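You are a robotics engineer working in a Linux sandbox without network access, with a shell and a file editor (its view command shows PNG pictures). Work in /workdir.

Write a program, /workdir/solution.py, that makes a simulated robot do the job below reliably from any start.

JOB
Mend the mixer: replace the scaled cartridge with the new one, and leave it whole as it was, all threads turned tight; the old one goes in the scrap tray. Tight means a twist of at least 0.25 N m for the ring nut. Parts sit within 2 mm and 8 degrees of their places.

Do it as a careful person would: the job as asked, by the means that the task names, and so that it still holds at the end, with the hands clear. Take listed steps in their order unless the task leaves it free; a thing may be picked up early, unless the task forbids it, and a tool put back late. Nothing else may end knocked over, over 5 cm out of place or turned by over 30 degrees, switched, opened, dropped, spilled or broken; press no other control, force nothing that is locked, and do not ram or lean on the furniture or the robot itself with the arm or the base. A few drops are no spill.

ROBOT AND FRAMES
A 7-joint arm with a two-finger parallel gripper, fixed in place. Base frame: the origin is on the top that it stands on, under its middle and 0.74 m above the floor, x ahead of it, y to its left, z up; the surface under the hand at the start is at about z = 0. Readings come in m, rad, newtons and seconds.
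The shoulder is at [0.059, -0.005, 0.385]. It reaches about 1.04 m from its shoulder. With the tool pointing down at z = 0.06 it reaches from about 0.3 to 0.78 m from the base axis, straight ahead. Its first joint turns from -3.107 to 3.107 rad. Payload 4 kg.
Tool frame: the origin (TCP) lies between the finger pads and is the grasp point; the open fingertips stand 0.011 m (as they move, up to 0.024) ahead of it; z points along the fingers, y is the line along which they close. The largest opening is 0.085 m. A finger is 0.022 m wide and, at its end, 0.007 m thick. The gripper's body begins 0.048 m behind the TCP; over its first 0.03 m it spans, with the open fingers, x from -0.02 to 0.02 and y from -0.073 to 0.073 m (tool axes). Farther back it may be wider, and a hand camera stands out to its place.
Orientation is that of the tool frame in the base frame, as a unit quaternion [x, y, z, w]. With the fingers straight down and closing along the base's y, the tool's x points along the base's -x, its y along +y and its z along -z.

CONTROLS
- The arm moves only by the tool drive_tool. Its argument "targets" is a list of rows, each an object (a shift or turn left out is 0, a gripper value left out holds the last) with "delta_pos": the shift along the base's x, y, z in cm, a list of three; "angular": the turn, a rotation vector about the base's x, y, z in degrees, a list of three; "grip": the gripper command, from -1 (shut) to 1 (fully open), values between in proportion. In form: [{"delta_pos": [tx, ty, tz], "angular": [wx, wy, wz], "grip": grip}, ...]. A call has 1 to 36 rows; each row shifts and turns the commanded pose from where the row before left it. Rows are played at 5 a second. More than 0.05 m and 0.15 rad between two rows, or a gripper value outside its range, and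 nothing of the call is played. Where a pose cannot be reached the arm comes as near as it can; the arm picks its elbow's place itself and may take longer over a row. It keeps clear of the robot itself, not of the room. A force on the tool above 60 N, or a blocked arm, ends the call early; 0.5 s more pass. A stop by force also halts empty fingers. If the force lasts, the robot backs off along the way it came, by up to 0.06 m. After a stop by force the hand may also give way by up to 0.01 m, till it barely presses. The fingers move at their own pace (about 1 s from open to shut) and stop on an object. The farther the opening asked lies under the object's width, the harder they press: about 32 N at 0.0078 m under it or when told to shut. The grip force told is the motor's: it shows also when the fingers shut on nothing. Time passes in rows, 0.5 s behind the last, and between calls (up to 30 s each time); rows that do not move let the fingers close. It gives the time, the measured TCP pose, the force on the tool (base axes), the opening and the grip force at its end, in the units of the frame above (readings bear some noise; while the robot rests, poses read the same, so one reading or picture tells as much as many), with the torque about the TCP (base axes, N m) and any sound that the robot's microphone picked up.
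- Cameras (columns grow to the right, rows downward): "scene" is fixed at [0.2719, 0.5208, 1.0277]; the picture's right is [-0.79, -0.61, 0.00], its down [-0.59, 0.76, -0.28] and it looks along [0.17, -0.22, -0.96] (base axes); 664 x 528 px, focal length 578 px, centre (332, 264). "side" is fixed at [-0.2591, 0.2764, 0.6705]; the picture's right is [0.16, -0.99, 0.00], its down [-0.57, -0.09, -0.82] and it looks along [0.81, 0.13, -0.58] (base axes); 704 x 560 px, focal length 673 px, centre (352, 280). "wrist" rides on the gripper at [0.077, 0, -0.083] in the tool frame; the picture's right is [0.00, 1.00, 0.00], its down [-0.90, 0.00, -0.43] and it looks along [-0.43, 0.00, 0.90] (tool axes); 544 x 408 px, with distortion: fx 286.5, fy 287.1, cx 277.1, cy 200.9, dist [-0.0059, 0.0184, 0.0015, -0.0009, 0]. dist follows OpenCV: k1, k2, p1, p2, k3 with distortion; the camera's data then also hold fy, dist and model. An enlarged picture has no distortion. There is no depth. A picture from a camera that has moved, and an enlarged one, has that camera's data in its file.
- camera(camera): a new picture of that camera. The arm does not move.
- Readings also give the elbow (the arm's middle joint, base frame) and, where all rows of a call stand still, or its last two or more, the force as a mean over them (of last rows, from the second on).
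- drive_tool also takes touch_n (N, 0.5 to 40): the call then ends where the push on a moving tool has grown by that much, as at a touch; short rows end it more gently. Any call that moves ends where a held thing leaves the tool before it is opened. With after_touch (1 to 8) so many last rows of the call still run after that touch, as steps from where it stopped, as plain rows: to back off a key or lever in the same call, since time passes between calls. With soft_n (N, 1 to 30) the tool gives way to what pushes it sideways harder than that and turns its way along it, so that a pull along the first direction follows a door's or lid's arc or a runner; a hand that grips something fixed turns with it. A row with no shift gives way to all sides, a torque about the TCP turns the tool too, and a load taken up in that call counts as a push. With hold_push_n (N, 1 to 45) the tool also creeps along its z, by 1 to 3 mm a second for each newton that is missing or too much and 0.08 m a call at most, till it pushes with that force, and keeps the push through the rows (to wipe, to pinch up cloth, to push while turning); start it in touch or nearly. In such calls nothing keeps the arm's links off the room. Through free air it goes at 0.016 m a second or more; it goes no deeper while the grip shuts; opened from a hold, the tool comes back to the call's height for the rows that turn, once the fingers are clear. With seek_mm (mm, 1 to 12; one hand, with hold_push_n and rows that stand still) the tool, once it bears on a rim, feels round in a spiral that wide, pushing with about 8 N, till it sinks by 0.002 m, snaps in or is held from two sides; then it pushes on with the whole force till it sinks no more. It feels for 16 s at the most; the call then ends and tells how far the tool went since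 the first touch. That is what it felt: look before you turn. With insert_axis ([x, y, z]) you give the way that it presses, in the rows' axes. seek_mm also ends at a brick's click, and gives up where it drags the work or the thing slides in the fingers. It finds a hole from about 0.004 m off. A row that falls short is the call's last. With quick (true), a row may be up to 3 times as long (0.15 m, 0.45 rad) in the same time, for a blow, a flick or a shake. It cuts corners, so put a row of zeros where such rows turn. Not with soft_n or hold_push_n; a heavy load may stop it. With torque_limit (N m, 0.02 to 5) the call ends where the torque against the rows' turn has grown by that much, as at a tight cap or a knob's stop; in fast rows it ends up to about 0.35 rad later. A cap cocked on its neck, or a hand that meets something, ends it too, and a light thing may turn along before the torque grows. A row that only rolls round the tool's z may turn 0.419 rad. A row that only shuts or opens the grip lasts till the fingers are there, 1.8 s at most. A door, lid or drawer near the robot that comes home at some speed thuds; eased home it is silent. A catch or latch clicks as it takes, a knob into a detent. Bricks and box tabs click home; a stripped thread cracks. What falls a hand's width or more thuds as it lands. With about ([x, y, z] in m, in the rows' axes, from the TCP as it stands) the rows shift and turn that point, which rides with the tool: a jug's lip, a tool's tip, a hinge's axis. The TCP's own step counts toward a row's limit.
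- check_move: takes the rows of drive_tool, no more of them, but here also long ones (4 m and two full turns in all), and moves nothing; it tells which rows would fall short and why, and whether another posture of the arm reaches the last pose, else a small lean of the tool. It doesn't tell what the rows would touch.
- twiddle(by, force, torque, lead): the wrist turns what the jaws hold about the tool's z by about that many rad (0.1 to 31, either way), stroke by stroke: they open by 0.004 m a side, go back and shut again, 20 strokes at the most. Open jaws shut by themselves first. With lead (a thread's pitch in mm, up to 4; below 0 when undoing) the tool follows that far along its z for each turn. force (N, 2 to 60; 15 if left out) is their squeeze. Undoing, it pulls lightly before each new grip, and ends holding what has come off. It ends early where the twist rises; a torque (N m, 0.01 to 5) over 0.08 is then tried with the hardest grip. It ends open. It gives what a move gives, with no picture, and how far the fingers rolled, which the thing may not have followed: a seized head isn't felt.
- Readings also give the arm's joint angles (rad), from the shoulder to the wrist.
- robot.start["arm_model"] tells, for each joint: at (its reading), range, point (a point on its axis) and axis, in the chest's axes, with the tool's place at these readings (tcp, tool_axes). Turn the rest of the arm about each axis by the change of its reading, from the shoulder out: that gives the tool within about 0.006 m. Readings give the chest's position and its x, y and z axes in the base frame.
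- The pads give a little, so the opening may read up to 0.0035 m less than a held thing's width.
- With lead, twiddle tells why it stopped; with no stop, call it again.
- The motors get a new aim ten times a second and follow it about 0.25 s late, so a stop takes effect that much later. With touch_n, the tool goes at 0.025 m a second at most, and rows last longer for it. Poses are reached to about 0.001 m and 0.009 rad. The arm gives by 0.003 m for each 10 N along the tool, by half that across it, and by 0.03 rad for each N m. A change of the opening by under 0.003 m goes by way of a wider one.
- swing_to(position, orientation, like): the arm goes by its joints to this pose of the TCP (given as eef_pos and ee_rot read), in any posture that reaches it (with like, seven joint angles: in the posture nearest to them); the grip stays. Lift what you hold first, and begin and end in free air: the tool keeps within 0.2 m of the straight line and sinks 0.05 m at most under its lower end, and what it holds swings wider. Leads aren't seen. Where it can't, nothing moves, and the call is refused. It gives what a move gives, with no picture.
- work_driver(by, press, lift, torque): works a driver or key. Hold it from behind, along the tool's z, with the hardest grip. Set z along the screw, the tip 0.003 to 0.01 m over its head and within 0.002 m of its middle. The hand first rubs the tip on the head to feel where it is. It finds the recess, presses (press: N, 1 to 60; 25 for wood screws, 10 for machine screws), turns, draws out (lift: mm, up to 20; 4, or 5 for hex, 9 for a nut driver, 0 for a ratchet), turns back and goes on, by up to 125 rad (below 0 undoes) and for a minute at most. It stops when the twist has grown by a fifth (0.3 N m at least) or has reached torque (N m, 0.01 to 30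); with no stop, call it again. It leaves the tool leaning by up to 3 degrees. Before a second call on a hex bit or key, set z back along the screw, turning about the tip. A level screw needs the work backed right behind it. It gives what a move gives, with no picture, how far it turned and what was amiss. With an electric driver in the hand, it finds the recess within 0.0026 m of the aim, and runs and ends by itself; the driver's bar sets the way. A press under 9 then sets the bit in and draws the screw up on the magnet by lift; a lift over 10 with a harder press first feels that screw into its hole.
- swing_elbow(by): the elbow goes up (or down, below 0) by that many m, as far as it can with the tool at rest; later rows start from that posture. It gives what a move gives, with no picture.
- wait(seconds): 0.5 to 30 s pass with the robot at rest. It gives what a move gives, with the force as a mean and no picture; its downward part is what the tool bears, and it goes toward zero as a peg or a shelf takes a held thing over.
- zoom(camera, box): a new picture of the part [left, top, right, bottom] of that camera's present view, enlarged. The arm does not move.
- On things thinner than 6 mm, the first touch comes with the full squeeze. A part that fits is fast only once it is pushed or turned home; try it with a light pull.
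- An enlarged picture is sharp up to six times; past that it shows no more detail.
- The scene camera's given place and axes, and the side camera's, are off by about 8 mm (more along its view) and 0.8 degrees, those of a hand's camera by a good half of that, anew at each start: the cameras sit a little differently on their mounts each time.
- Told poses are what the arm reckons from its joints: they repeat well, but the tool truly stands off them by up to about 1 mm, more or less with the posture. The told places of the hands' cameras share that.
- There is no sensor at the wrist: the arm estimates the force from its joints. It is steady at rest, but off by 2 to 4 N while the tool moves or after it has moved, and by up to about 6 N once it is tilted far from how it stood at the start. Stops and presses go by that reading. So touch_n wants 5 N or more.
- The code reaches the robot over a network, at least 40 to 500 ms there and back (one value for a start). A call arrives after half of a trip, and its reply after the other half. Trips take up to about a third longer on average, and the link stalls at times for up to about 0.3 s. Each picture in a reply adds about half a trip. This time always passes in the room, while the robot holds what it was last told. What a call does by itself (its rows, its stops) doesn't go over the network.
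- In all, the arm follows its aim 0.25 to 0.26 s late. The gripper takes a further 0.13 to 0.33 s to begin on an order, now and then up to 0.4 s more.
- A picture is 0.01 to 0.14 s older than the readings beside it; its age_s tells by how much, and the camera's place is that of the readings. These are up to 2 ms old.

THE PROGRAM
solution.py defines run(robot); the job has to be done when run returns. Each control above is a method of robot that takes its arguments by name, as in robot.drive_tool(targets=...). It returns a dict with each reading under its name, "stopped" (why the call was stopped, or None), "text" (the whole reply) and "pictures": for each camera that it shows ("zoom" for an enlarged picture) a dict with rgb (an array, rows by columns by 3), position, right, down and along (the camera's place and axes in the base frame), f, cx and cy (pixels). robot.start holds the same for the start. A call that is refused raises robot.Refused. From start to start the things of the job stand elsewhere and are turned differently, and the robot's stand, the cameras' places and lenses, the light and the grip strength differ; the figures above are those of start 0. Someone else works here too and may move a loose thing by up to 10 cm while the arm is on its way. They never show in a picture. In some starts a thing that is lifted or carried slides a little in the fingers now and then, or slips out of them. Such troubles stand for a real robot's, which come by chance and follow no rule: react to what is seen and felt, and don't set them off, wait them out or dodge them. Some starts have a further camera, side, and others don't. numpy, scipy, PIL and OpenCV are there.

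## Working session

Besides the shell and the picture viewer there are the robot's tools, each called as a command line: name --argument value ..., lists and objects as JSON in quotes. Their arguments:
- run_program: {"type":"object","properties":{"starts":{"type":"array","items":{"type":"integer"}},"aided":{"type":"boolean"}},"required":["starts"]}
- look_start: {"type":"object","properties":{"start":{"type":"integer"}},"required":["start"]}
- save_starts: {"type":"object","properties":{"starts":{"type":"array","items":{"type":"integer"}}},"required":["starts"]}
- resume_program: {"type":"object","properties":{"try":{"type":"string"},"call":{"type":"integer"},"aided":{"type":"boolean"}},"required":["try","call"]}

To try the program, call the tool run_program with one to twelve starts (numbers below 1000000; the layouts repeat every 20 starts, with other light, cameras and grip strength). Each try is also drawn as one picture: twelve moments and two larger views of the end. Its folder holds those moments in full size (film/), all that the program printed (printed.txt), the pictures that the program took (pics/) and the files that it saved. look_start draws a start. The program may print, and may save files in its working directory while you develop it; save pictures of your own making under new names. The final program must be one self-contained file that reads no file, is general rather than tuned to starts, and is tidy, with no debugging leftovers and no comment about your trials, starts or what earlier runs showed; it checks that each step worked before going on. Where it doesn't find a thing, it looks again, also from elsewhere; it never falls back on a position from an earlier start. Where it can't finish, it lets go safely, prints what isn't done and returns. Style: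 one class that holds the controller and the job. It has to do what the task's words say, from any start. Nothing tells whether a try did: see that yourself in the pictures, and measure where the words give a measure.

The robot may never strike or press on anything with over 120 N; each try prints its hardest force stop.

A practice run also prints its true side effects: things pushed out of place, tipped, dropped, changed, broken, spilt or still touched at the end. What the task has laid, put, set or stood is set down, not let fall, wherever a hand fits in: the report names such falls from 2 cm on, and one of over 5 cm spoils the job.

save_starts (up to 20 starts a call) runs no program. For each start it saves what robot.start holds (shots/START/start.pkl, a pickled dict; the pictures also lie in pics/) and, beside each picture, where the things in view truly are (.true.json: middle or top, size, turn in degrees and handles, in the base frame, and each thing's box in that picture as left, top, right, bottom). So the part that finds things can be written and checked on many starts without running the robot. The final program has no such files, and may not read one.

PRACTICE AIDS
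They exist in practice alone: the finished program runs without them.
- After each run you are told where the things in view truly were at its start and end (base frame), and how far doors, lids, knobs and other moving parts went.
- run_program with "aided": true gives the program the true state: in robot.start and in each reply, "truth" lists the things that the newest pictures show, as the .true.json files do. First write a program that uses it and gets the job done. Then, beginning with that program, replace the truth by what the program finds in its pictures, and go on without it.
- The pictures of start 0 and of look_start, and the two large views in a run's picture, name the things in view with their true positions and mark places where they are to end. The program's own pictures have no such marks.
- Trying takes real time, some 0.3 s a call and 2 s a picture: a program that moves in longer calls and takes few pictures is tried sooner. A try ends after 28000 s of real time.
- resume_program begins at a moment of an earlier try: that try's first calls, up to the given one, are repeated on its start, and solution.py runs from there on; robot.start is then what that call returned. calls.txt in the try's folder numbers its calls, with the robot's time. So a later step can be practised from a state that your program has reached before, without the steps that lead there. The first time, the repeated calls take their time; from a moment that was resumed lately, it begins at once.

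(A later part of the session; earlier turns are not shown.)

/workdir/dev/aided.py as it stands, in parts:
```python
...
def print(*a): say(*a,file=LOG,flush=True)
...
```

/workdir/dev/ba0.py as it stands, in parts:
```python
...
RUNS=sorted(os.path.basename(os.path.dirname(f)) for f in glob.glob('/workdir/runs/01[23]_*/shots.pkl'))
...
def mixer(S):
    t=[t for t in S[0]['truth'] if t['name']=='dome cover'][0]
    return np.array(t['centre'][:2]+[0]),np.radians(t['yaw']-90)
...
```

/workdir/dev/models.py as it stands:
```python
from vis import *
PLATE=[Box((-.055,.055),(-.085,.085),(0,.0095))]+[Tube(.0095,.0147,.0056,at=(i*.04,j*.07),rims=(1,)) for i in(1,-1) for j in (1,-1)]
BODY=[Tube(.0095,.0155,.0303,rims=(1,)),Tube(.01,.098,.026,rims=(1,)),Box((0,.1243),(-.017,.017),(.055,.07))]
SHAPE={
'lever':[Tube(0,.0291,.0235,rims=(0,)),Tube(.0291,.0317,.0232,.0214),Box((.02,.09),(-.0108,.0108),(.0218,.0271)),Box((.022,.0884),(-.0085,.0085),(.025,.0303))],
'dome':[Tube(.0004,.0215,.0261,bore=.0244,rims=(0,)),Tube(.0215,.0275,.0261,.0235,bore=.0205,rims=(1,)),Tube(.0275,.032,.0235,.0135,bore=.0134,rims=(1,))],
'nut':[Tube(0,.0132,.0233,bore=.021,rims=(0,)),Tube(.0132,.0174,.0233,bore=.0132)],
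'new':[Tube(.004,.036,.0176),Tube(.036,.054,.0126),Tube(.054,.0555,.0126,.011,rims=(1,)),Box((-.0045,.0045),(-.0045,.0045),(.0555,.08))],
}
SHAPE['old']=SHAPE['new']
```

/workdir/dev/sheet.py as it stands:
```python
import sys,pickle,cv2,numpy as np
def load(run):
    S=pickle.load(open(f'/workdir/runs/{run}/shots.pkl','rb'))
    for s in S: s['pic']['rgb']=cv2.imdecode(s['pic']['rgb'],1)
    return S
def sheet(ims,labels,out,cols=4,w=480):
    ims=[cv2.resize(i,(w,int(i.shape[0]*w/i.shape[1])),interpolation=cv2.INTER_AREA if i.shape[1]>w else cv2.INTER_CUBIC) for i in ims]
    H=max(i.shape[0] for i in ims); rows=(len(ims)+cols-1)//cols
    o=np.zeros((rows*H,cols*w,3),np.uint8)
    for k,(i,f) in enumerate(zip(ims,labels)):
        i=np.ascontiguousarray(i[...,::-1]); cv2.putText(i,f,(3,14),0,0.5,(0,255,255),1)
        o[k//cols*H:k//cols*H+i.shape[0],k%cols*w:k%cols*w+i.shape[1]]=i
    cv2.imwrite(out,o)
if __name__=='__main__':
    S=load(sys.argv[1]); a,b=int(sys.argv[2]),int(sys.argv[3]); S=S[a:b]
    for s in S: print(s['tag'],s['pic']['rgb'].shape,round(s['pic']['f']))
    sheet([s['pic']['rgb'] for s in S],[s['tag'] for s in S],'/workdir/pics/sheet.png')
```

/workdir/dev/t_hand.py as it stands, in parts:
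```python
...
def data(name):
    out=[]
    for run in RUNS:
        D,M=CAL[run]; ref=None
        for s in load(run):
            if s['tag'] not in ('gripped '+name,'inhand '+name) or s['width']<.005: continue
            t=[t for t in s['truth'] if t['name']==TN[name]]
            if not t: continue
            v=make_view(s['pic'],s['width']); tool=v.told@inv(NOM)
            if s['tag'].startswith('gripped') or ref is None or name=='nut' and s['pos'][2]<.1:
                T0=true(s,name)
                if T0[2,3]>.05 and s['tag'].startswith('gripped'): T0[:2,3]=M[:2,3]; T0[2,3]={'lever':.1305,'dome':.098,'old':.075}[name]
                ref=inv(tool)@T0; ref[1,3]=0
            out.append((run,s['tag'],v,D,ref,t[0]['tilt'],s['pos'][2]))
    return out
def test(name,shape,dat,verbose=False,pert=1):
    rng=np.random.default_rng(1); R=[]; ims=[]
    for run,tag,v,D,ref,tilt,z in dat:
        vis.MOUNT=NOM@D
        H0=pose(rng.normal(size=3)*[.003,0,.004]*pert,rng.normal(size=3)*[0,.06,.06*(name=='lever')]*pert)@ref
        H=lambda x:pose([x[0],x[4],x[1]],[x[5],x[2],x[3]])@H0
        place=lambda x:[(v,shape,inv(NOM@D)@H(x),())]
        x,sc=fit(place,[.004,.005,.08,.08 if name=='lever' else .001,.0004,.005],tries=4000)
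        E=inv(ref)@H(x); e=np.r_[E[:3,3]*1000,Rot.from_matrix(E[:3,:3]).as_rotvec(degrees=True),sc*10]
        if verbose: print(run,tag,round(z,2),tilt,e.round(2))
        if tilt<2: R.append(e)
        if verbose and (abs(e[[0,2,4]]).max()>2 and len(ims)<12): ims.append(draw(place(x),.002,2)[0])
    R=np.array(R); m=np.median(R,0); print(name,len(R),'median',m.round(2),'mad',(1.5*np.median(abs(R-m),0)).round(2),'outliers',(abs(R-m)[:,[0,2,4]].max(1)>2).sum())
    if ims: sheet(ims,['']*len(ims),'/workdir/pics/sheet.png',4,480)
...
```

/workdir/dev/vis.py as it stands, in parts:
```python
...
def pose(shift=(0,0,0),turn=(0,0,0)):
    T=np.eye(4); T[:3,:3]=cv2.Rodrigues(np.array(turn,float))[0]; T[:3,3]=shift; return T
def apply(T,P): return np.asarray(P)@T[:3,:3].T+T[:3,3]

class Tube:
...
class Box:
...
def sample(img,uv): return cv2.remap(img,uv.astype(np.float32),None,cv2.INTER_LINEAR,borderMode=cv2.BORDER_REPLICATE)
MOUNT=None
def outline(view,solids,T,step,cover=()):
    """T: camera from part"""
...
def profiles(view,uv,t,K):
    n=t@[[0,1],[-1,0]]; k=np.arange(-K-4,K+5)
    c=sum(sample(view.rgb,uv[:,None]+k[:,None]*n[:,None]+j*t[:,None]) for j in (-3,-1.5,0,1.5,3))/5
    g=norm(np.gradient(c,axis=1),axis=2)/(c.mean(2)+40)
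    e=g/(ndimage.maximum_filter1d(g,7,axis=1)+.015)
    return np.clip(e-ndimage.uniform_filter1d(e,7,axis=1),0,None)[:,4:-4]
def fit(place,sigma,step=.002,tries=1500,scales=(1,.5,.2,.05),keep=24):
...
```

```bash
cd /workdir/dev; cat > /tmp/b.py <<'E'
import sys; sys.path.insert(0,'/workdir/dev')
from t_hand import *
dat=data('lever'); ims=[];lab=[]
for i in (2,3,6,7,26,27):
    run,tag,v,D,ref,tilt,z=dat[i]; im=np.clip(v.rgb*1.5,0,255).astype(np.uint8)[0:340,150:400]; ims.append(im); lab.append(run+tag)
sheet(ims,lab,'/workdir/pics/sheet.png',3,640)
E
python /tmp/b.py
```

```text
(no output)
```

View /workdir/pics/sheet.png

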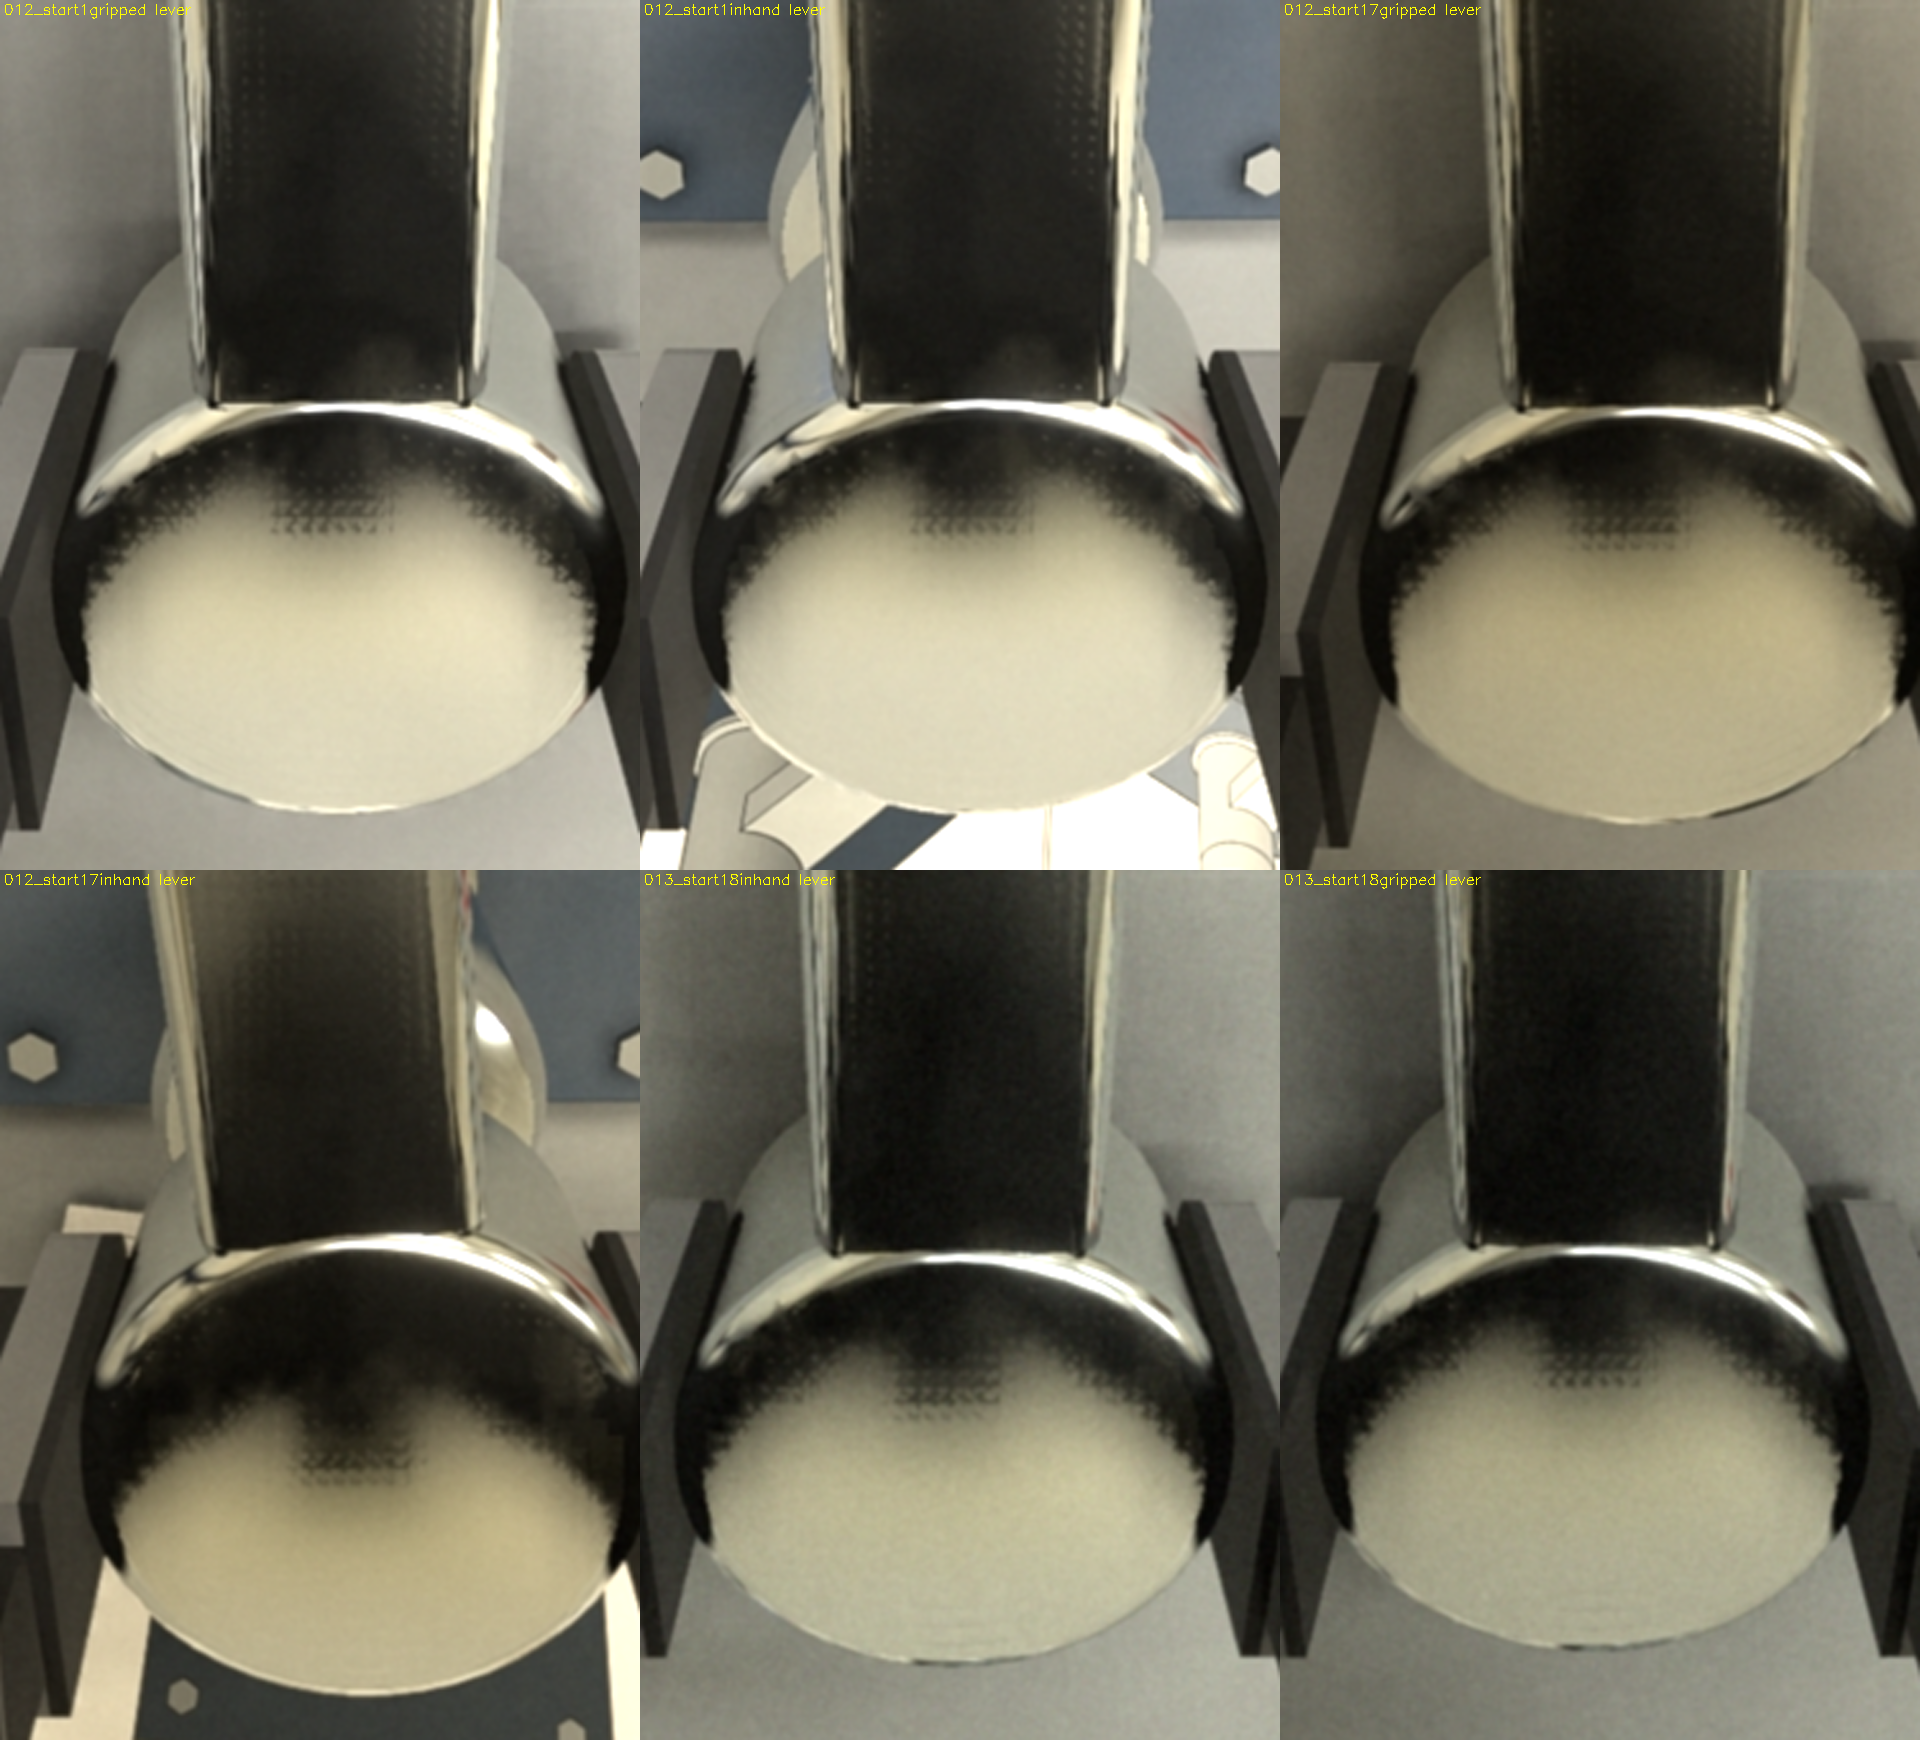

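```bash
cd /workdir/dev; python - <<'E'
s=open('vis.py').read()
s=s.replace("k=np.arange(-K-4,K+5)","k=np.arange(-K-10,K+11)").replace("[:,4:-4]","[:,10:-10]")
s=s.replace("    e=g/(ndimage.maximum_filter1d(g,7,axis=1)+.015)\n    return np.clip(e-ndimage.uniform_filter1d(e,7,axis=1),0,None)","    e=g/(ndimage.maximum_filter1d(g,PAR['W'],axis=1)+PAR['tau'])\n    e=e**PAR['pw']\n    return np.clip(e-ndimage.uniform_filter1d(e,PAR['U'],axis=1),0,None)")
s=s.replace("/(c.mean(2)+40)","/(c.mean(2)*PAR['rel']+40+100*(1-PAR['rel']))").replace("MOUNT=None","MOUNT=None\nPAR=dict(W=7,tau=.015,U=7,rel=1,pw=1)")
open('vis.py','w').write(s)
s=open('t_hand.py').read()
s=s.replace("T0[2,3]={'lever':.1305,'dome':.098,'old':.075}[name]","T0[2,3]={'lever':.1305,'dome':.098,'old':.075}[name]; T0=T0@pose(turn=[0,.017*(name=='lever'),0])")
s=s.replace("'outliers',(abs(R-m)[:,[0,2,4]].max(1)>2).sum())","'outliers',(abs(R-m)[:,[0,2,4]].max(1)>2).sum(),flush=True)")
open('t_hand.py','w').write(s)
E
cat > /tmp/c.py <<'E'
import sys; sys.path.insert(0,'/workdir/dev')
from t_hand import *
dat=data('lever')
A=[Tube(0,.0312,.0235,rims=(0,)),]
def lev(r=.0222,z=.0312,w=.009,hz=.030):
    b=Box((.021,.089),(-w,w),(.022,hz))
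    return [Tube(0,.029,.0235,rims=(0,)),Tube(.029,z,.0235,r,rims=(1,)),b]
for par in [dict(W=7,tau=.015,U=7,rel=1,pw=1),dict(W=21,tau=.015,U=11,rel=1,pw=1),dict(W=21,tau=.015,U=11,rel=0,pw=1),dict(W=21,tau=.015,U=15,rel=1,pw=2)][int(sys.argv[1])::2]:
    vis.PAR.update(par); print(par)
    test('lever',SHAPE['lever'],dat); test('lever',lev(),dat)
    for n in ('dome','new'): test(n,SHAPE[n],data(n))
E
export OMP_NUM_THREADS=1; python /tmp/c.py 0 > /tmp/t1.txt & python /tmp/c.py 1; wait; cat /tmp/t1.txt
```

```text
{'W': 21, 'tau': 0.015, 'U': 11, 'rel': 1, 'pw': 1}
lever 42 median [-0.85  0.16 -0.51 -0.03  0.66  0.9   1.7 ] mad [0.42 0.21 0.64 0.14 0.43 1.95 0.14] outliers 5
lever 42 median [-0.75  0.15 -0.73  0.01 -0.98 -0.19  2.07] mad [0.31 0.21 0.55 0.06 0.27 1.   0.15] outliers 1
dome 44 median [ 0.16  0.09 -0.   -0.04  0.12 -0.    3.11] mad [0.53 0.26 0.27 0.05 0.24 0.   0.19] outliers 0
new 19 median [ 0.33  0.32 -0.05  0.02 -0.05  0.    2.85] mad [0.93 0.4  0.7  0.16 0.16 0.01 0.25] outliers 4
{'W': 21, 'tau': 0.015, 'U': 15, 'rel': 1, 'pw': 2}
lever 42 median [-0.91  0.14 -0.53 -0.06  0.65  0.85  1.71] mad [0.49 0.28 0.64 0.1  0.48 2.41 0.13] outliers 7
lever 42 median [-0.89  0.11 -0.87  0.02 -0.86 -0.15  2.11] mad [0.32 0.31 0.6  0.06 0.31 0.81 0.18] outliers 3
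dome 44 median [ 0.14  0.1  -0.01 -0.05  0.13 -0.    2.99] mad [0.59 0.27 0.28 0.06 0.27 0.   0.26] outliers 0
new 19 median [ 0.22  0.28 -0.1   0.06 -0.05 -0.    2.76] mad [0.79 0.43 0.6  0.13 0.1  0.01 0.35] outliers 3
{'W': 7, 'tau': 0.015, 'U': 7, 'rel': 1, 'pw': 1}
lever 42 median [-0.47  0.13 -0.29  0.    0.49  0.3   1.66] mad [0.99 0.24 0.98 0.12 0.65 1.02 0.1 ] outliers 6
lever 42 median [-0.48  0.16 -0.38  0.   -1.05 -0.15  1.86] mad [0.52 0.18 0.66 0.06 0.53 1.17 0.09] outliers 4
dome 44 median [ 0.21  0.1   0.08 -0.04  0.16  0.    2.48] mad [0.41 0.28 0.24 0.07 0.23 0.   0.22] outliers 0
new 19 median [ 0.03  0.29 -0.11  0.01 -0.04  0.    2.36] mad [0.91 0.45 0.64 0.1  0.13 0.01 0.15] outliers 2
{'W': 21, 'tau': 0.015, 'U': 11, 'rel': 0, 'pw': 1}
lever 42 median [-0.93  0.06 -0.48 -0.01  1.01  0.69  1.58] mad [0.73 0.29 0.76 0.11 0.48 2.13 0.09] outliers 5
lever 42 median [-0.82  0.13 -0.78  0.01 -0.76  0.02  1.93] mad [0.38 0.19 0.7  0.05 0.39 0.78 0.13] outliers 6
dome 44 median [ 0.19  0.1   0.08 -0.05  0.08 -0.    3.05] mad [0.48 0.28 0.23 0.06 0.19 0.   0.22] outliers 0
new 19 median [ 0.31  0.33  0.01  0.06 -0.03 -0.    2.77] mad [0.87 0.4  0.41 0.13 0.16 0.   0.38] outliers 3
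```

```bash
cd /workdir/dev; sed -i "s/PAR=dict(W=7,tau=.015,U=7/PAR=dict(W=21,tau=.015,U=11/" vis.py; cat > /tmp/c.py <<'E'
import sys; sys.path.insert(0,'/workdir/dev')
from t_hand import *
dat=data('lever')
def lev(r=.0222,z=.0312,w=.009,hz=.030,R=.0235):
    b=Box((.021,.089),(-w,w),(.022,hz))
    return [Tube(0,.029,R,rims=(0,)),Tube(.029,z,R,r,rims=(1,)),b]
for k in [dict(r=.022,w=.0088),dict(r=.022,w=.0087,z=.0315),dict(r=.0219,w=.0087,z=.0312),dict(r=.0219,w=.0087,z=.0316,hz=.0305),dict(r=.0218,w=.0086,z=.0316,hz=.0305),dict(r=.022,w=.0087,z=.031,R=.0233)][int(sys.argv[1])::2]:
    print(k); test('lever',lev(**k),dat)
E
export OMP_NUM_THREADS=1; python /tmp/c.py 0 > /tmp/t1.txt & python /tmp/c.py 1; wait; cat /tmp/t1.txt
```

```text
{'r': 0.022, 'w': 0.0087, 'z': 0.0315}
lever 42 median [-0.73  0.16 -0.89  0.01 -0.37  0.01  1.94] mad [0.8  0.19 0.47 0.06 0.74 1.07 0.14] outliers 3
{'r': 0.0219, 'w': 0.0087, 'z': 0.0316, 'hz': 0.0305}
lever 42 median [-0.84  0.14 -1.    0.01 -0.32 -0.15  1.94] mad [0.82 0.22 0.71 0.06 0.74 0.97 0.15] outliers 7
{'r': 0.022, 'w': 0.0087, 'z': 0.031, 'R': 0.0233}
lever 42 median [ 0.05  0.15  0.18  0.01 -1.06 -0.23  2.03] mad [0.3  0.19 0.54 0.05 0.35 0.69 0.16] outliers 4
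{'r': 0.022, 'w': 0.0088}
lever 42 median [-0.55  0.14 -0.48  0.01 -0.69 -0.01  1.99] mad [0.33 0.19 0.57 0.05 0.34 0.73 0.17] outliers 6
{'r': 0.0219, 'w': 0.0087, 'z': 0.0312}
lever 42 median [-0.73  0.16 -0.56  0.   -0.32  0.12  1.94] mad [0.61 0.21 0.65 0.05 0.78 1.11 0.14] outliers 6
{'r': 0.0218, 'w': 0.0086, 'z': 0.0316, 'hz': 0.0305}
lever 42 median [-1.18  0.14 -1.04 -0.01  0.35  0.04  1.94] mad [0.49 0.23 0.73 0.06 1.18 0.98 0.13] outliers 4
```

```bash
cd /workdir; for r in 7 13 11; do echo == $r; grep -v -E "^(SHOT|pic)" runs/013_start$r/log.txt | grep -B5 -A3 -m1 -E "TROUBLE|left the tool" | cut -c1-330; done; grep -E "^(go|grip|insert|SHOT|fix)" runs/013_start7/log.txt | tail -12 | cut -c1-250
```

```text
== 7
fix t=241.9 p=[0.3498 0.145  0.0825] psi=22.8 F=[1.4, -1.4, 0.2] Tz=0.08 w=0.0393 q=[ 1.13  0.95  0.97  2.3  -1.39  0.76  1.3 ]  
fix t=243.2 p=[0.3482 0.1453 0.0835] psi=22.8 F=[1.8, -0.9, 0.4] Tz=-0.04 w=0.0393 q=[ 1.13  0.95  0.98  2.3  -1.36  0.76  1.28]  
fix t=244.7 p=[0.3499 0.1449 0.0833] psi=23.3 F=[2.5, -1.5, -0.3] Tz=0.01 w=0.0393 q=[ 1.12  0.95  0.97  2.3  -1.38  0.75  1.3 ]  
fix t=246.0 p=[0.3482 0.1454 0.0823] psi=22.8 F=[1.8, -1.3, 0.1] Tz=0.04 w=0.0393 q=[ 1.13  0.95  0.97  2.3  -1.39  0.75  1.3 ]  
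grip t=247.8 p=[0.3483 0.1455 0.0823] psi=22.8 F=[2.1, -1.6, 0.2] Tz=0.06 w=0.0088 q=[ 1.13  0.95  0.97  2.3  -1.39  0.75  1.3 ]  
go t=251.0 p=[0.3481 0.1455 0.1126] psi=22.8 F=[1.1, -0.7, -0.1] Tz=-0.07 w=0.0 q=[ 1.17  0.87  1.04  2.3  -1.25  0.77  1.19] stopped in row 6: the held thing left the tool; the commanded pose is now the measured one 
TROUBLE t: 251.0
eef_pos: [0.3481, 0.1455, 0.1126]
ee_rot: [0.98, 0.198, 0.001, -0.001]
== 13
grip t=134.2 p=[0.5497 0.0097 0.1276] psi=91.1 F=[0.7, -0.1, 1.7] Tz=-0.06 w=0.06 q=[ 0.44  0.87  0.69  1.71 -0.72  0.83  2.18]  
back t=137.7 p=[0.5503 0.0097 0.1273] psi=-89.0 F=[-0.2, 0.1, 1.0] Tz=-0.05 w=0.06 q=[ 0.7   1.18  1.28  1.72 -1.19  1.25 -0.65]  
grip t=139.5 p=[0.5503 0.0099 0.1277] psi=-89.0 F=[0.4, -0.2, 0.1] Tz=-0.09 w=0.0467 q=[ 0.7   1.17  1.28  1.72 -1.19  1.25 -0.65]  
turn t=143.3 p=[0.5498 0.0096 0.1284] psi=91.1 F=[-0.4, -0.2, 0.4] Tz=-0.05 w=0.0467 q=[ 0.46  0.88  0.74  1.72 -0.77  0.85  2.22]  
pull t=144.4 p=[0.5496 0.0097 0.1324] psi=91.0 F=[-0.2, 0.1, -0.9] Tz=-0.16 w=0.0467 q=[ 0.47  0.88  0.74  1.72 -0.76  0.86  2.21]  
go t=146.9 p=[0.55   0.0097 0.1625] psi=91.1 F=[-0.8, -0.8, 1.0] Tz=-0.15 w=0.0093 q=[ 0.48  0.82  0.77  1.7  -0.7   0.91  2.17] stopped in row 6: the held thing left the tool; the commanded pose is now the measured one 
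TROUBLE t: 146.9
eef_pos: [0.55, 0.0097, 0.1625]
ee_rot: [0.7, 0.714, 0.002, 0.001]
== 11
go t=32.3 p=[ 0.4503 -0.0898  0.2004] psi=90.3 F=[0.2, 0.6, -0.4] Tz=0.0 w=0.0805 q=[-0.44  0.53 -0.3   1.95  0.23  0.7   1.58]  
go t=33.2 p=[ 0.45 -0.09  0.19] psi=90.3 F=[0.5, -0.3, 0.0] Tz=0.11 w=0.0805 q=[-0.44  0.55 -0.29  1.96  0.24  0.67  1.58]  
go t=34.6 p=[ 0.4504 -0.0902  0.1545] psi=90.3 F=[0.3, 0.8, 0.3] Tz=-0.01 w=0.0805 q=[-0.41  0.62 -0.26  1.99  0.28  0.57  1.54]  
grip t=37.0 p=[ 0.4499 -0.0902  0.1547] psi=90.3 F=[0.2, 1.4, 0.6] Tz=0.04 w=0.0467 q=[-0.41  0.62 -0.26  1.99  0.28  0.57  1.54]  
go t=39.3 p=[ 0.4506 -0.0902  0.184 ] psi=90.3 F=[0.7, 0.8, -0.1] Tz=0.02 w=0.0395 q=[-0.44  0.56 -0.29  1.96  0.25  0.66  1.57]  
go t=40.3 p=[ 0.4513 -0.0902  0.1946] psi=90.3 F=[0.0, 0.7, 0.6] Tz=0.07 w=0.0 q=[-0.44  0.54 -0.3   1.95  0.24  0.69  1.58] stopped in row 1: the held thing left the tool; the commanded pose is now the measured one 
TROUBLE t: 40.3
eef_pos: [0.4513, -0.0902, 0.1946]
ee_rot: [0.705, 0.709, 0.0, -0.001]
go t=240.5 p=[0.3486 0.1443 0.083 ] psi=23.3 F=[0.8, -1.1, 1.1] Tz=0.19 w=0.0393 q=[ 1.13  0.95  0.98  2.3  -1.38  0.75  1.31]  
fix t=241.9 p=[0.3498 0.145  0.0825] psi=22.8 F=[1.4, -1.4, 0.2] Tz=0.08 w=0.0393 q=[ 1.13  0.95  0.97  2.3  -1.39  0.76  1.3 ]  
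fix t=243.2 p=[0.3482 0.1453 0.0835] psi=22.8 F=[1.8, -0.9, 0.4] Tz=-0.04 w=0.0393 q=[ 1.13  0.95  0.98  2.3  -1.36  0.76  1.28]  
fix t=244.7 p=[0.3499 0.1449 0.0833] psi=23.3 F=[2.5, -1.5, -0.3] Tz=0.01 w=0.0393 q=[ 1.12  0.95  0.97  2.3  -1.38  0.75  1.3 ]  
fix t=246.0 p=[0.3482 0.1454 0.0823] psi=22.8 F=[1.8, -1.3, 0.1] Tz=0.04 w=0.0393 q=[ 1.13  0.95  0.97  2.3  -1.39  0.75  1.3 ]  
grip t=247.8 p=[0.3483 0.1455 0.0823] psi=22.8 F=[2.1, -1.6, 0.2] Tz=0.06 w=0.0088 q=[ 1.13  0.95  0.97  2.3  -1.39  0.75  1.3 ]  
SHOT gripped new [('new cartridge', [0.349, 0.145, 0.04], -157.0, 0)]
go t=251.0 p=[0.3481 0.1455 0.1126] psi=22.8 F=[1.1, -0.7, -0.1] Tz=-0.07 w=0.0 q=[ 1.17  0.87  1.04  2.3  -1.25  0.77  1.19] stopped in row 6: the held thing left the tool; the commanded pose is now the measured one 
gripper_width: 0.0
SHOT trouble [('new cartridge', [0.348, 0.146, 0.04], -157.0, 0)]
SHOT trouble [('new cartridge', [0.348, 0.146, 0.04], -157.0, 0)]
SHOT trouble [('new cartridge', [0.348, 0.146, 0.04], -157.0, 0)]
```

```bash
cd /workdir; for r in 3 4 9; do echo == $r; grep -E "^(turn|snug|insert|seek|SEEK)" runs/013_start$r/log.txt | sed -E 's/q=\[[^]]*\]//' | cut -c1-200; done; grep -h "finger_force" -r runs/013_start*/log.txt | head; grep -h -E "heard" runs/013_start*/log.txt | sed -E 's/q=\[[^]]*\]//' | cut -c1-200 | head -20
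```

```text
== 3
turn t=86.4 p=[ 0.4999 -0.0406  0.1234] psi=85.1 F=[1.0, -0.9, -1.7] Tz=-0.02 w=0.0465   
turn t=96.0 p=[ 0.5    -0.0412  0.1243] psi=85.5 F=[1.4, -2.7, 0.4] Tz=-0.06 w=0.0465   
turn t=105.8 p=[ 0.5    -0.0409  0.1248] psi=85.2 F=[0.9, -1.0, -0.3] Tz=0.05 w=0.0465   
turn t=115.7 p=[ 0.5001 -0.0407  0.1258] psi=85.4 F=[1.0, -1.4, 1.2] Tz=-0.03 w=0.0465   
turn t=126.2 p=[ 0.5001 -0.0407  0.127 ] psi=85.2 F=[-1.2, -1.8, 1.2] Tz=0.01 w=0.0465   
turn t=138.8 p=[ 0.5004 -0.0409  0.1273] psi=85.1 F=[1.6, -2.5, -0.1] Tz=0.0 w=0.046   
turn t=151.1 p=[ 0.5    -0.0402  0.1285] psi=85.2 F=[1.2, -1.2, 0.1] Tz=0.09 w=0.046   
insert t=208.3 p=[ 0.4999 -0.0406  0.1713] psi=90.0 F=[2.0, -0.2, -0.2] Tz=-0.07 w=0.0088  touch 
seek t=225.5 p=[ 0.501  -0.0395  0.1705] psi=91.6 F=[-0.3, -3.0, 8.2] Tz=0.0 w=0.0088   ['the tool went since the first touch: [0.001, 0.001, -0.0006]']
SEEK new chest axes: [[1.0, 0.0, 0.0001], [0.0, 1.0, 0.0], [-0.0001, 0.0, 1.0]]
== 4
turn t=82.3 p=[0.5001 0.0096 0.1238] psi=91.5 F=[0.3, -2.6, 0.3] Tz=-0.1 w=0.0468   
turn t=92.2 p=[0.5    0.0097 0.1249] psi=91.5 F=[-0.5, 0.0, 0.2] Tz=-0.04 w=0.0468   
turn t=102.2 p=[0.4996 0.0099 0.1259] psi=91.5 F=[-1.0, 0.2, 2.5] Tz=0.13 w=0.0468   
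turn t=113.1 p=[0.5    0.0097 0.1267] psi=91.6 F=[0.8, -2.8, 2.4] Tz=-0.15 w=0.0468   
turn t=123.8 p=[0.4999 0.01   0.1276] psi=91.3 F=[0.8, -2.4, 1.7] Tz=0.05 w=0.0468   
turn t=137.0 p=[0.4999 0.0099 0.1282] psi=91.3 F=[0.2, -3.4, 1.1] Tz=-0.19 w=0.0468   
turn t=149.9 p=[0.5    0.0098 0.1282] psi=91.3 F=[0.9, -2.2, 0.9] Tz=0.02 w=0.0468   
insert t=208.6 p=[0.5001 0.0106 0.158 ] psi=-89.8 F=[-0.2, -0.2, 2.1] Tz=0.16 w=0.0088  touch 
insert t=240.6 p=[0.4999 0.0102 0.1272] psi=90.0 F=[1.0, 0.8, 1.8] Tz=0.13 w=0.0468  touch 
turn t=252.7 p=[0.5    0.0098 0.1274] psi=-88.9 F=[0.7, -2.4, 1.2] Tz=-0.09 w=0.0468   
turn t=263.0 p=[0.4999 0.0099 0.1268] psi=-89.4 F=[0.8, -0.5, 5.6] Tz=-0.13 w=0.0468   
turn t=273.0 p=[0.4998 0.0098 0.1261] psi=-89.2 F=[2.4, -3.6, 1.1] Tz=0.04 w=0.0468   
turn t=283.1 p=[0.5    0.0095 0.1251] psi=-89.2 F=[0.6, -3.3, 1.8] Tz=-0.08 w=0.0468   
turn t=293.2 p=[0.5    0.0099 0.1239] psi=-88.9 F=[-2.5, -0.6, 1.3] Tz=-0.04 w=0.0464   
turn t=303.6 p=[0.5    0.0098 0.1235] psi=-88.5 F=[-1.4, -0.9, 2.3] Tz=-0.01 w=0.0464   
turn t=311.4 p=[0.4998 0.0098 0.1234] psi=55.1 F=[-0.5, -1.6, 1.4] Tz=-0.19 w=0.0464  stopped in row 5: the torque grew by the amount asked; the commanded pose is now the measured one 
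snug t=312.3 p=[0.4999 0.01   0.1234] psi=55.0 F=[-0.7, -3.8, 0.5] Tz=0.3 w=0.0464   
snug t=313.1 p=[0.5002 0.0105 0.1232] psi=53.7 F=[0.3, -2.1, 0.9] Tz=0.35 w=0.0464   
snug t=314.0 p=[0.5006 0.0109 0.1232] psi=52.1 F=[1.2, -1.0, 1.2] Tz=0.17 w=0.0468   
snug t=314.9 p=[0.5005 0.0108 0.1231] psi=50.9 F=[1.0, -0.1, 2.9] Tz=0.4 w=0.0468   
snug t=315.8 p=[0.5005 0.0106 0.1231] psi=49.2 F=[0.9, -1.8, 2.3] Tz=0.18 w=0.0468   
snug t=316.6 p=[0.5005 0.0107 0.1231] psi=48.0 F=[1.0, -0.4, 1.2] Tz=0.35 w=0.0468   
snug t=317.5 p=[0.5006 0.0107 0.123 ] psi=46.5 F=[0.0, -0.6, 1.0] Tz=0.34 w=0.0468   
snug t=318.4 p=[0.5007 0.0108 0.123 ] psi=44.9 F=[1.0, -0.7, 1.7] Tz=0.16 w=0.0468   
insert t=347.8 p=[0.4997 0.0103 0.1217] psi=90.0 F=[1.0, 0.2, 2.1] Tz=0.1 w=0.0524  touch ['heard: snap']
insert t=370.8 p=[0.4999 0.0102 0.1552] psi=90.0 F=[0.9, -0.7, 4.0] Tz=0.08 w=0.0468  touch 
== 9
turn t=86.8 p=[0.5501 0.0595 0.1239] psi=97.1 F=[-1.4, -4.3, 1.4] Tz=-0.05 w=0.0459   
turn t=97.5 p=[0.5501 0.0591 0.1244] psi=97.3 F=[0.4, -4.1, -0.2] Tz=-0.02 w=0.0459   
turn t=108.2 p=[0.55   0.0594 0.1251] psi=97.3 F=[2.4, -3.4, 2.0] Tz=0.02 w=0.0459   
turn t=118.9 p=[0.5501 0.0599 0.1267] psi=97.4 F=[1.5, -2.1, 1.7] Tz=-0.04 w=0.0459   
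turn t=129.4 p=[0.55   0.0593 0.1272] psi=97.3 F=[0.9, -2.3, 1.2] Tz=-0.03 w=0.0459   
turn t=141.8 p=[0.5502 0.0593 0.1275] psi=97.2 F=[2.1, -2.3, 1.5] Tz=0.01 w=0.0459   
turn t=154.3 p=[0.5502 0.0601 0.1291] psi=97.1 F=[1.5, -1.9, 0.0] Tz=-0.05 w=0.0459   
insert t=216.6 p=[0.5501 0.0594 0.1575] psi=-90.3 F=[0.3, 0.9, 6.6] Tz=0.12 w=0.0089   
insert t=249.7 p=[0.55   0.0595 0.1308] psi=90.0 F=[0.6, -2.5, -0.1] Tz=0.01 w=0.0459  touch 
seek t=266.6 p=[0.5495 0.0583 0.1277] psi=90.2 F=[-0.8, -0.2, 1.6] Tz=0.04 w=0.0459  stopped in row 3: it sank and bears again, or is held from two sides; the commanded pose is now the measured one ['
SEEK nut stopped in row 3: it sank and bears again, or is held from two sides; the commanded pose is now the measured one
turn t=281.4 p=[0.5501 0.06   0.1266] psi=-83.0 F=[-0.8, -0.4, 1.0] Tz=-0.04 w=0.0465   
turn t=291.4 p=[0.5501 0.06   0.127 ] psi=-83.4 F=[-1.1, 0.0, 3.6] Tz=0.08 w=0.0465   
turn t=301.8 p=[0.5501 0.06   0.1254] psi=-83.1 F=[0.9, -1.5, 0.5] Tz=-0.02 w=0.0465   
turn t=311.8 p=[0.5501 0.0599 0.1253] psi=-83.1 F=[-1.6, -0.2, 3.2] Tz=0.06 w=0.0465   
turn t=321.7 p=[0.5502 0.0598 0.124 ] psi=-82.9 F=[0.4, -0.4, 0.3] Tz=-0.06 w=0.0465   
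turn t=331.6 p=[0.5502 0.0593 0.1232] psi=-83.0 F=[2.0, 0.3, 1.6] Tz=-0.01 w=0.0459   
turn t=339.5 p=[0.5498 0.0597 0.1227] psi=56.8 F=[-1.1, -0.9, 1.1] Tz=-0.63 w=0.0459  stopped in row 5: the torque grew by the amount asked; the commanded pose is now the measured one 
snug t=340.3 p=[0.5498 0.0597 0.1227] psi=56.8 F=[-0.7, -1.0, 1.2] Tz=0.48 w=0.0459   
snug t=341.1 p=[0.55   0.0599 0.1226] psi=55.9 F=[-0.2, -0.9, -0.3] Tz=0.56 w=0.0459   
insert t=369.4 p=[0.5499 0.0603 0.1223] psi=90.2 F=[-0.3, 1.2, 2.6] Tz=-0.04 w=0.0525  touch ['heard: snap']
insert t=394.1 p=[0.5506 0.0602 0.1548] psi=90.2 F=[-1.9, -1.2, 9.5] Tz=-0.06 w=0.0469   
finger_force: 31.3
finger_force: 30.8
finger_force: 23.9
go t=54.6 p=[ 0.4998 -0.0894  0.1521] psi=90.1 F=[-0.2, 1.1, -1.5] Tz=-0.01 w=0.0524   ['heard: pop']
go t=73.9 p=[ 0.5502 -0.0399  0.1519] psi=90.2 F=[0.3, -0.9, -2.9] Tz=-0.11 w=0.0524   ['heard: pop']
go t=52.2 p=[0.5498 0.0097 0.1524] psi=90.2 F=[0.2, -0.2, 0.0] Tz=-0.18 w=0.0525   ['heard: pop']
go t=55.0 p=[0.3819 0.3248 0.1514] psi=135.0 F=[-0.9, -0.9, -1.0] Tz=-0.07 w=0.0524   ['heard: pop']
go t=58.8 p=[ 0.5497 -0.0897  0.1527] psi=90.2 F=[-0.3, -2.2, 0.0] Tz=-0.09 w=0.0524   ['heard: pop']
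go t=58.9 p=[ 0.5    -0.0407  0.1518] psi=90.2 F=[2.0, 1.7, 0.8] Tz=0.17 w=0.0525   ['heard: pop']
go t=55.4 p=[0.5003 0.0096 0.1523] psi=90.2 F=[0.4, -1.9, 1.4] Tz=-0.2 w=0.0524   ['heard: pop']
insert t=347.8 p=[0.4997 0.0103 0.1217] psi=90.0 F=[1.0, 0.2, 2.1] Tz=0.1 w=0.0524  touch ['heard: snap']
grip t=74.7 p=[ 0.3244 -0.4519  0.1221] psi=44.8 F=[0.0, -0.5, 0.1] Tz=-0.06 w=0.0525   ['heard: pop']
go t=57.1 p=[ 0.5495 -0.1401  0.1522] psi=90.0 F=[-0.9, 1.1, 0.0] Tz=-0.13 w=0.0525   ['heard: pop']
go t=72.5 p=[ 0.4671 -0.1701  0.1521] psi=44.8 F=[-0.6, -1.7, 0.0] Tz=-0.05 w=0.0525   ['heard: pop']
go t=56.9 p=[0.5495 0.0599 0.1519] psi=90.2 F=[1.9, 0.3, -0.9] Tz=0.04 w=0.0525   ['heard: pop']
insert t=369.4 p=[0.5499 0.0603 0.1223] psi=90.2 F=[-0.3, 1.2, 2.6] Tz=-0.04 w=0.0525  touch ['heard: snap']
```

```bash
cd /workdir; cat > /tmp/d.py <<'E'
import sys; sys.path.insert(0,'/workdir/dev')
from ba0 import *
for run in RUNS:
    S=pickle.load(open(f'/workdir/runs/{run}/shots.pkl','rb')); C,a=mixer(S)
    print(run,[(s['tag'],round((t['yaw']-np.degrees(a))%360),t['foot_top_z']) for s in S if s['tag'] in('mounted nut','seated nut','tight nut') for t in s['truth'] if t['name']=='ring nut'])
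E
python /tmp/d.py; cat runs/013_start4/printed.txt | head; grep -n "" runs/013_start4/calls.txt | sed -n '168,215p' | cut -c1-200
```

```text
012_start1 [('mounted nut', 90, [0.099, 0.116]), ('seated nut', 280, [0.103, 0.121]), ('tight nut', 262, [0.099, 0.116])]
012_start17 [('mounted nut', 90, [0.099, 0.116]), ('seated nut', 281, [0.103, 0.121]), ('tight nut', 261, [0.099, 0.116])]
012_start2 [('mounted nut', 90, [0.099, 0.116]), ('seated nut', 281, [0.103, 0.121]), ('tight nut', 263, [0.099, 0.116])]
012_start8 [('mounted nut', 90, [0.099, 0.116]), ('seated nut', 102, [0.103, 0.121]), ('tight nut', 80, [0.099, 0.116])]
013_start10 [('mounted nut', 90, [0.099, 0.116])]
013_start11 []
013_start12 [('mounted nut', 90, [0.099, 0.116])]
013_start13 [('mounted nut', 90, [0.099, 0.116])]
013_start14 [('mounted nut', 90, [0.099, 0.116])]
013_start18 [('mounted nut', 90, [0.099, 0.116]), ('seated nut', 281, [0.103, 0.121]), ('tight nut', 178, [0.103, 0.12])]
013_start3 [('mounted nut', 90, [0.099, 0.116])]
013_start4 [('mounted nut', 90, [0.099, 0.116]), ('seated nut', 269, [0.103, 0.121]), ('tight nut', 251, [0.099, 0.116])]
013_start5 [('mounted nut', 90, [0.099, 0.116])]
013_start6 [('mounted nut', 90, [0.099, 0.116])]
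013_start7 [('mounted nut', 90, [0.099, 0.116])]
013_start9 [('mounted nut', 90, [0.099, 0.116]), ('seated nut', 260, [0.103, 0.121]), ('tight nut', 225, [0.099, 0.116])]
168:168 277.3 s drive_tool
169:169 279.2 s drive_tool
170:170 283.1 s drive_tool
171:171 284.4 s drive_tool
172:172 287.4 s drive_tool
173:173 289.3 s drive_tool
174:174 293.2 s drive_tool
175:175 294.7 s drive_tool
176:176 297.6 s drive_tool
177:177 299.6 s drive_tool
178:178 303.6 s drive_tool
179:179 304.9 s drive_tool
180:180 307.8 s drive_tool
181:181 309.8 s drive_tool
182:182 311.4 s drive_tool
183:183 312.3 s drive_tool
184:184 313.1 s drive_tool
185:185 314.0 s drive_tool
186:186 314.9 s drive_tool
187:187 315.8 s drive_tool
188:188 316.6 s drive_tool
189:189 317.5 s drive_tool
190:190 318.4 s drive_tool
191:191 319.8 s drive_tool
192:192 321.1 s drive_tool
193:193 321.2 s zoom
194:194 322.3 s drive_tool
195:195 325.0 s drive_tool
196:196 326.6 s drive_tool
197:197 326.8 s camera
198:198 328.7 s drive_tool
199:199 328.9 s zoom
200:200 330.4 s drive_tool
201:201 331.5 s drive_tool
202:202 332.6 s drive_tool
203:203 334.7 s drive_tool
204:204 334.9 s zoom
205:205 336.9 s drive_tool
206:206 338.4 s drive_tool
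207:207 340.2 s drive_tool
208:208 341.1 s drive_tool
209:209 342.2 s drive_tool
210:210 342.3 s zoom
211:211 347.8 s drive_tool
212:212 349.3 s drive_tool
213:213 350.3 s drive_tool
214:214 350.5 s zoom
215:215 351.5 s drive_tool
```

```bash
cd /workdir; cat > solution.py <<'E'
import numpy as np
from scipy.spatial.transform import Rotation as Rot
def run(robot):
    def show(tag,r):
        y=Rot.from_quat(r['ee_rot']).apply([0,1,0])
        t=[t['yaw'] for t in robot.camera(camera='wrist')['truth'] if t['name']=='ring nut']
        print(tag,round(np.degrees(np.arctan2(y[0],-y[1])),1),r['ft_torque'],r['contact_force'],r['gripper_width'],r['finger_force'],t,(r['stopped'] or '')[:40])
    show('s',robot.start)
    r=robot.wait(seconds=1); show('wait',r); print(r['text'])
    for i in range(16):
        show('turn',robot.drive_tool(targets=[{'angular':[0,0,-1.5]}]*2))
    for i in range(3): show('wait',robot.wait(seconds=1))
    show('tw',robot.twiddle(by=.5,force=30,torque=.6)); 
E

```

```text
(no output)
```

resume_program --try "013_start4" --call 181 --aided true

```text
start 4: the program ran to its end; ended at 346 s after 43 calls; force stops 0; side effects: none; picture: runs/014_start4/film.png
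truly, at the start (base frame, m): new cartridge middle [0.36, 0.09, 0.04], turned -50.0 degrees; tap lever middle [0.5, 0.043, 0.146], turned 180.0 degrees; dome cover middle [0.5, 0.01, 0.114], turned 180.0 degrees; mixer scrap top [0.77, 0.05, 0.004], turned 180.0 degrees
truly, at the end (base frame, m): new cartridge middle [0.5, 0.01, 0.114], turned -180.0 degrees; tap lever middle [0.491, 0.294, 0.016], turned -180.0 degrees; ring nut middle [0.5, 0.01, 0.108], turned -20.0 degrees; dome cover middle [0.61, 0.21, 0.016], turned -180.0 degrees; scaled cartridge middle [0.745, 0.049, 0.044], turned 94.0 degrees; mixer scrap top [0.77, 0.05, 0.004], turned 180.0 degrees; leaflet middle [0.407, -0.273, 0.133], turned -168.0 degrees; scrap tray middle [0.77, 0.05, 0.018], turned 180.0 degrees
s 91.3 [-0.13, 0.2, 0.08] [-1.1, -0.8, 5.6] 0.0468 27.6 [-3.0] 
wait 91.5 [0.03, 0.04, -0.13] [0.4, -0.6, 2.2] 0.0468 28.4 [-3.0] 
t: 311.8
eef_pos: [0.4999, 0.0105, 0.124]
ee_rot: [0.698, 0.716, 0.001, 0.001]
contact_force: [0.4, -0.6, 2.2]
mean force: [-0.32, 0.03, 4.3]
ft_torque: [0.03, 0.04, -0.13]
gripper_width: 0.0468
finger_force: 28.4
joint angles: [-0.239, 0.763, -0.389, 1.868, 0.48, 0.602, 1.141]
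elbow: [0.3398, -0.074, 0.691]
chest position: [-0.0001, -0.0001, 0.3847]
chest axes: [[1.0, 0.0, 0.0001], [0.0, 1.0, 0.0], [-0.0001, 0.0, 1.0]]
turn 88.5 [0.0, 0.46, 0.04] [1.0, -0.9, 1.4] 0.0468 27.8 [-6.0] 
turn 85.7 [0.0, 0.46, 0.14] [2.2, -0.9, 1.0] 0.0468 27.4 [-9.0] 
turn 82.8 [0.04, -0.02, 0.22] [0.8, -1.4, 1.9] 0.0468 27.6 [-12.0] 
turn 80.0 [-0.09, 0.35, 0.55] [0.9, -1.3, 2.2] 0.0468 27.4 [-14.0] 
turn 76.8 [-0.23, 0.3, 0.34] [3.4, -0.2, 2.0] 0.0468 27.3 [-14.0] 
turn 73.7 [-0.47, 0.09, 0.23] [4.1, 0.1, 1.4] 0.0468 27.9 [-14.0] 
turn 70.6 [-0.05, 0.0, 0.24] [3.2, -0.8, 2.3] 0.0464 27.9 [-15.0] 
turn 67.4 [-0.07, 0.56, 0.18] [1.9, -1.1, 1.5] 0.0464 26.7 [-15.0] 
turn 65.0 [-0.05, 0.11, 0.38] [0.1, 0.1, 1.1] 0.046 26.9 [-15.0] 
turn 62.1 [-0.09, 0.4, 0.41] [3.1, 0.4, 2.0] 0.046 25.8 [-17.0] 
turn 59.3 [-0.23, -0.05, 0.7] [2.0, 0.3, 1.2] 0.046 26.3 [-18.0] 
turn 56.2 [-0.19, 0.34, 0.48] [2.6, 0.2, 1.4] 0.0464 26.8 [-20.0] 
turn 53.0 [-0.01, 0.3, 0.44] [1.5, -1.6, 1.1] 0.0464 27.6 [-20.0] 
turn 49.7 [0.18, 0.46, 0.32] [1.7, -1.4, 2.9] 0.0468 27.6 [-20.0] 
turn 46.8 [-0.14, 0.37, 0.24] [1.4, 0.4, 2.5] 0.0468 28.4 [-20.0] 
turn 43.5 [-0.06, 0.18, 0.14] [1.7, -0.9, 1.4] 0.0468 27.5 [-20.0] 
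wait 43.0 [-0.25, -0.14, 0.08] [-0.3, 0.0, 1.3] 0.0464 27.5 [-20.0] 
wait 43.0 [0.02, 0.52, 0.02] [2.0, -0.7, 1.8] 0.0464 27.4 [-20.0] 
wait 42.9 [0.07, 0.31, -0.13] [1.4, -0.2, 1.2] 0.0464 27.8 [-20.0] 
tw 13.8 [-0.08, 0.29, 0.09] [1.3, -0.8, 0.4] 0.0696 0.0 [-20.0]
```

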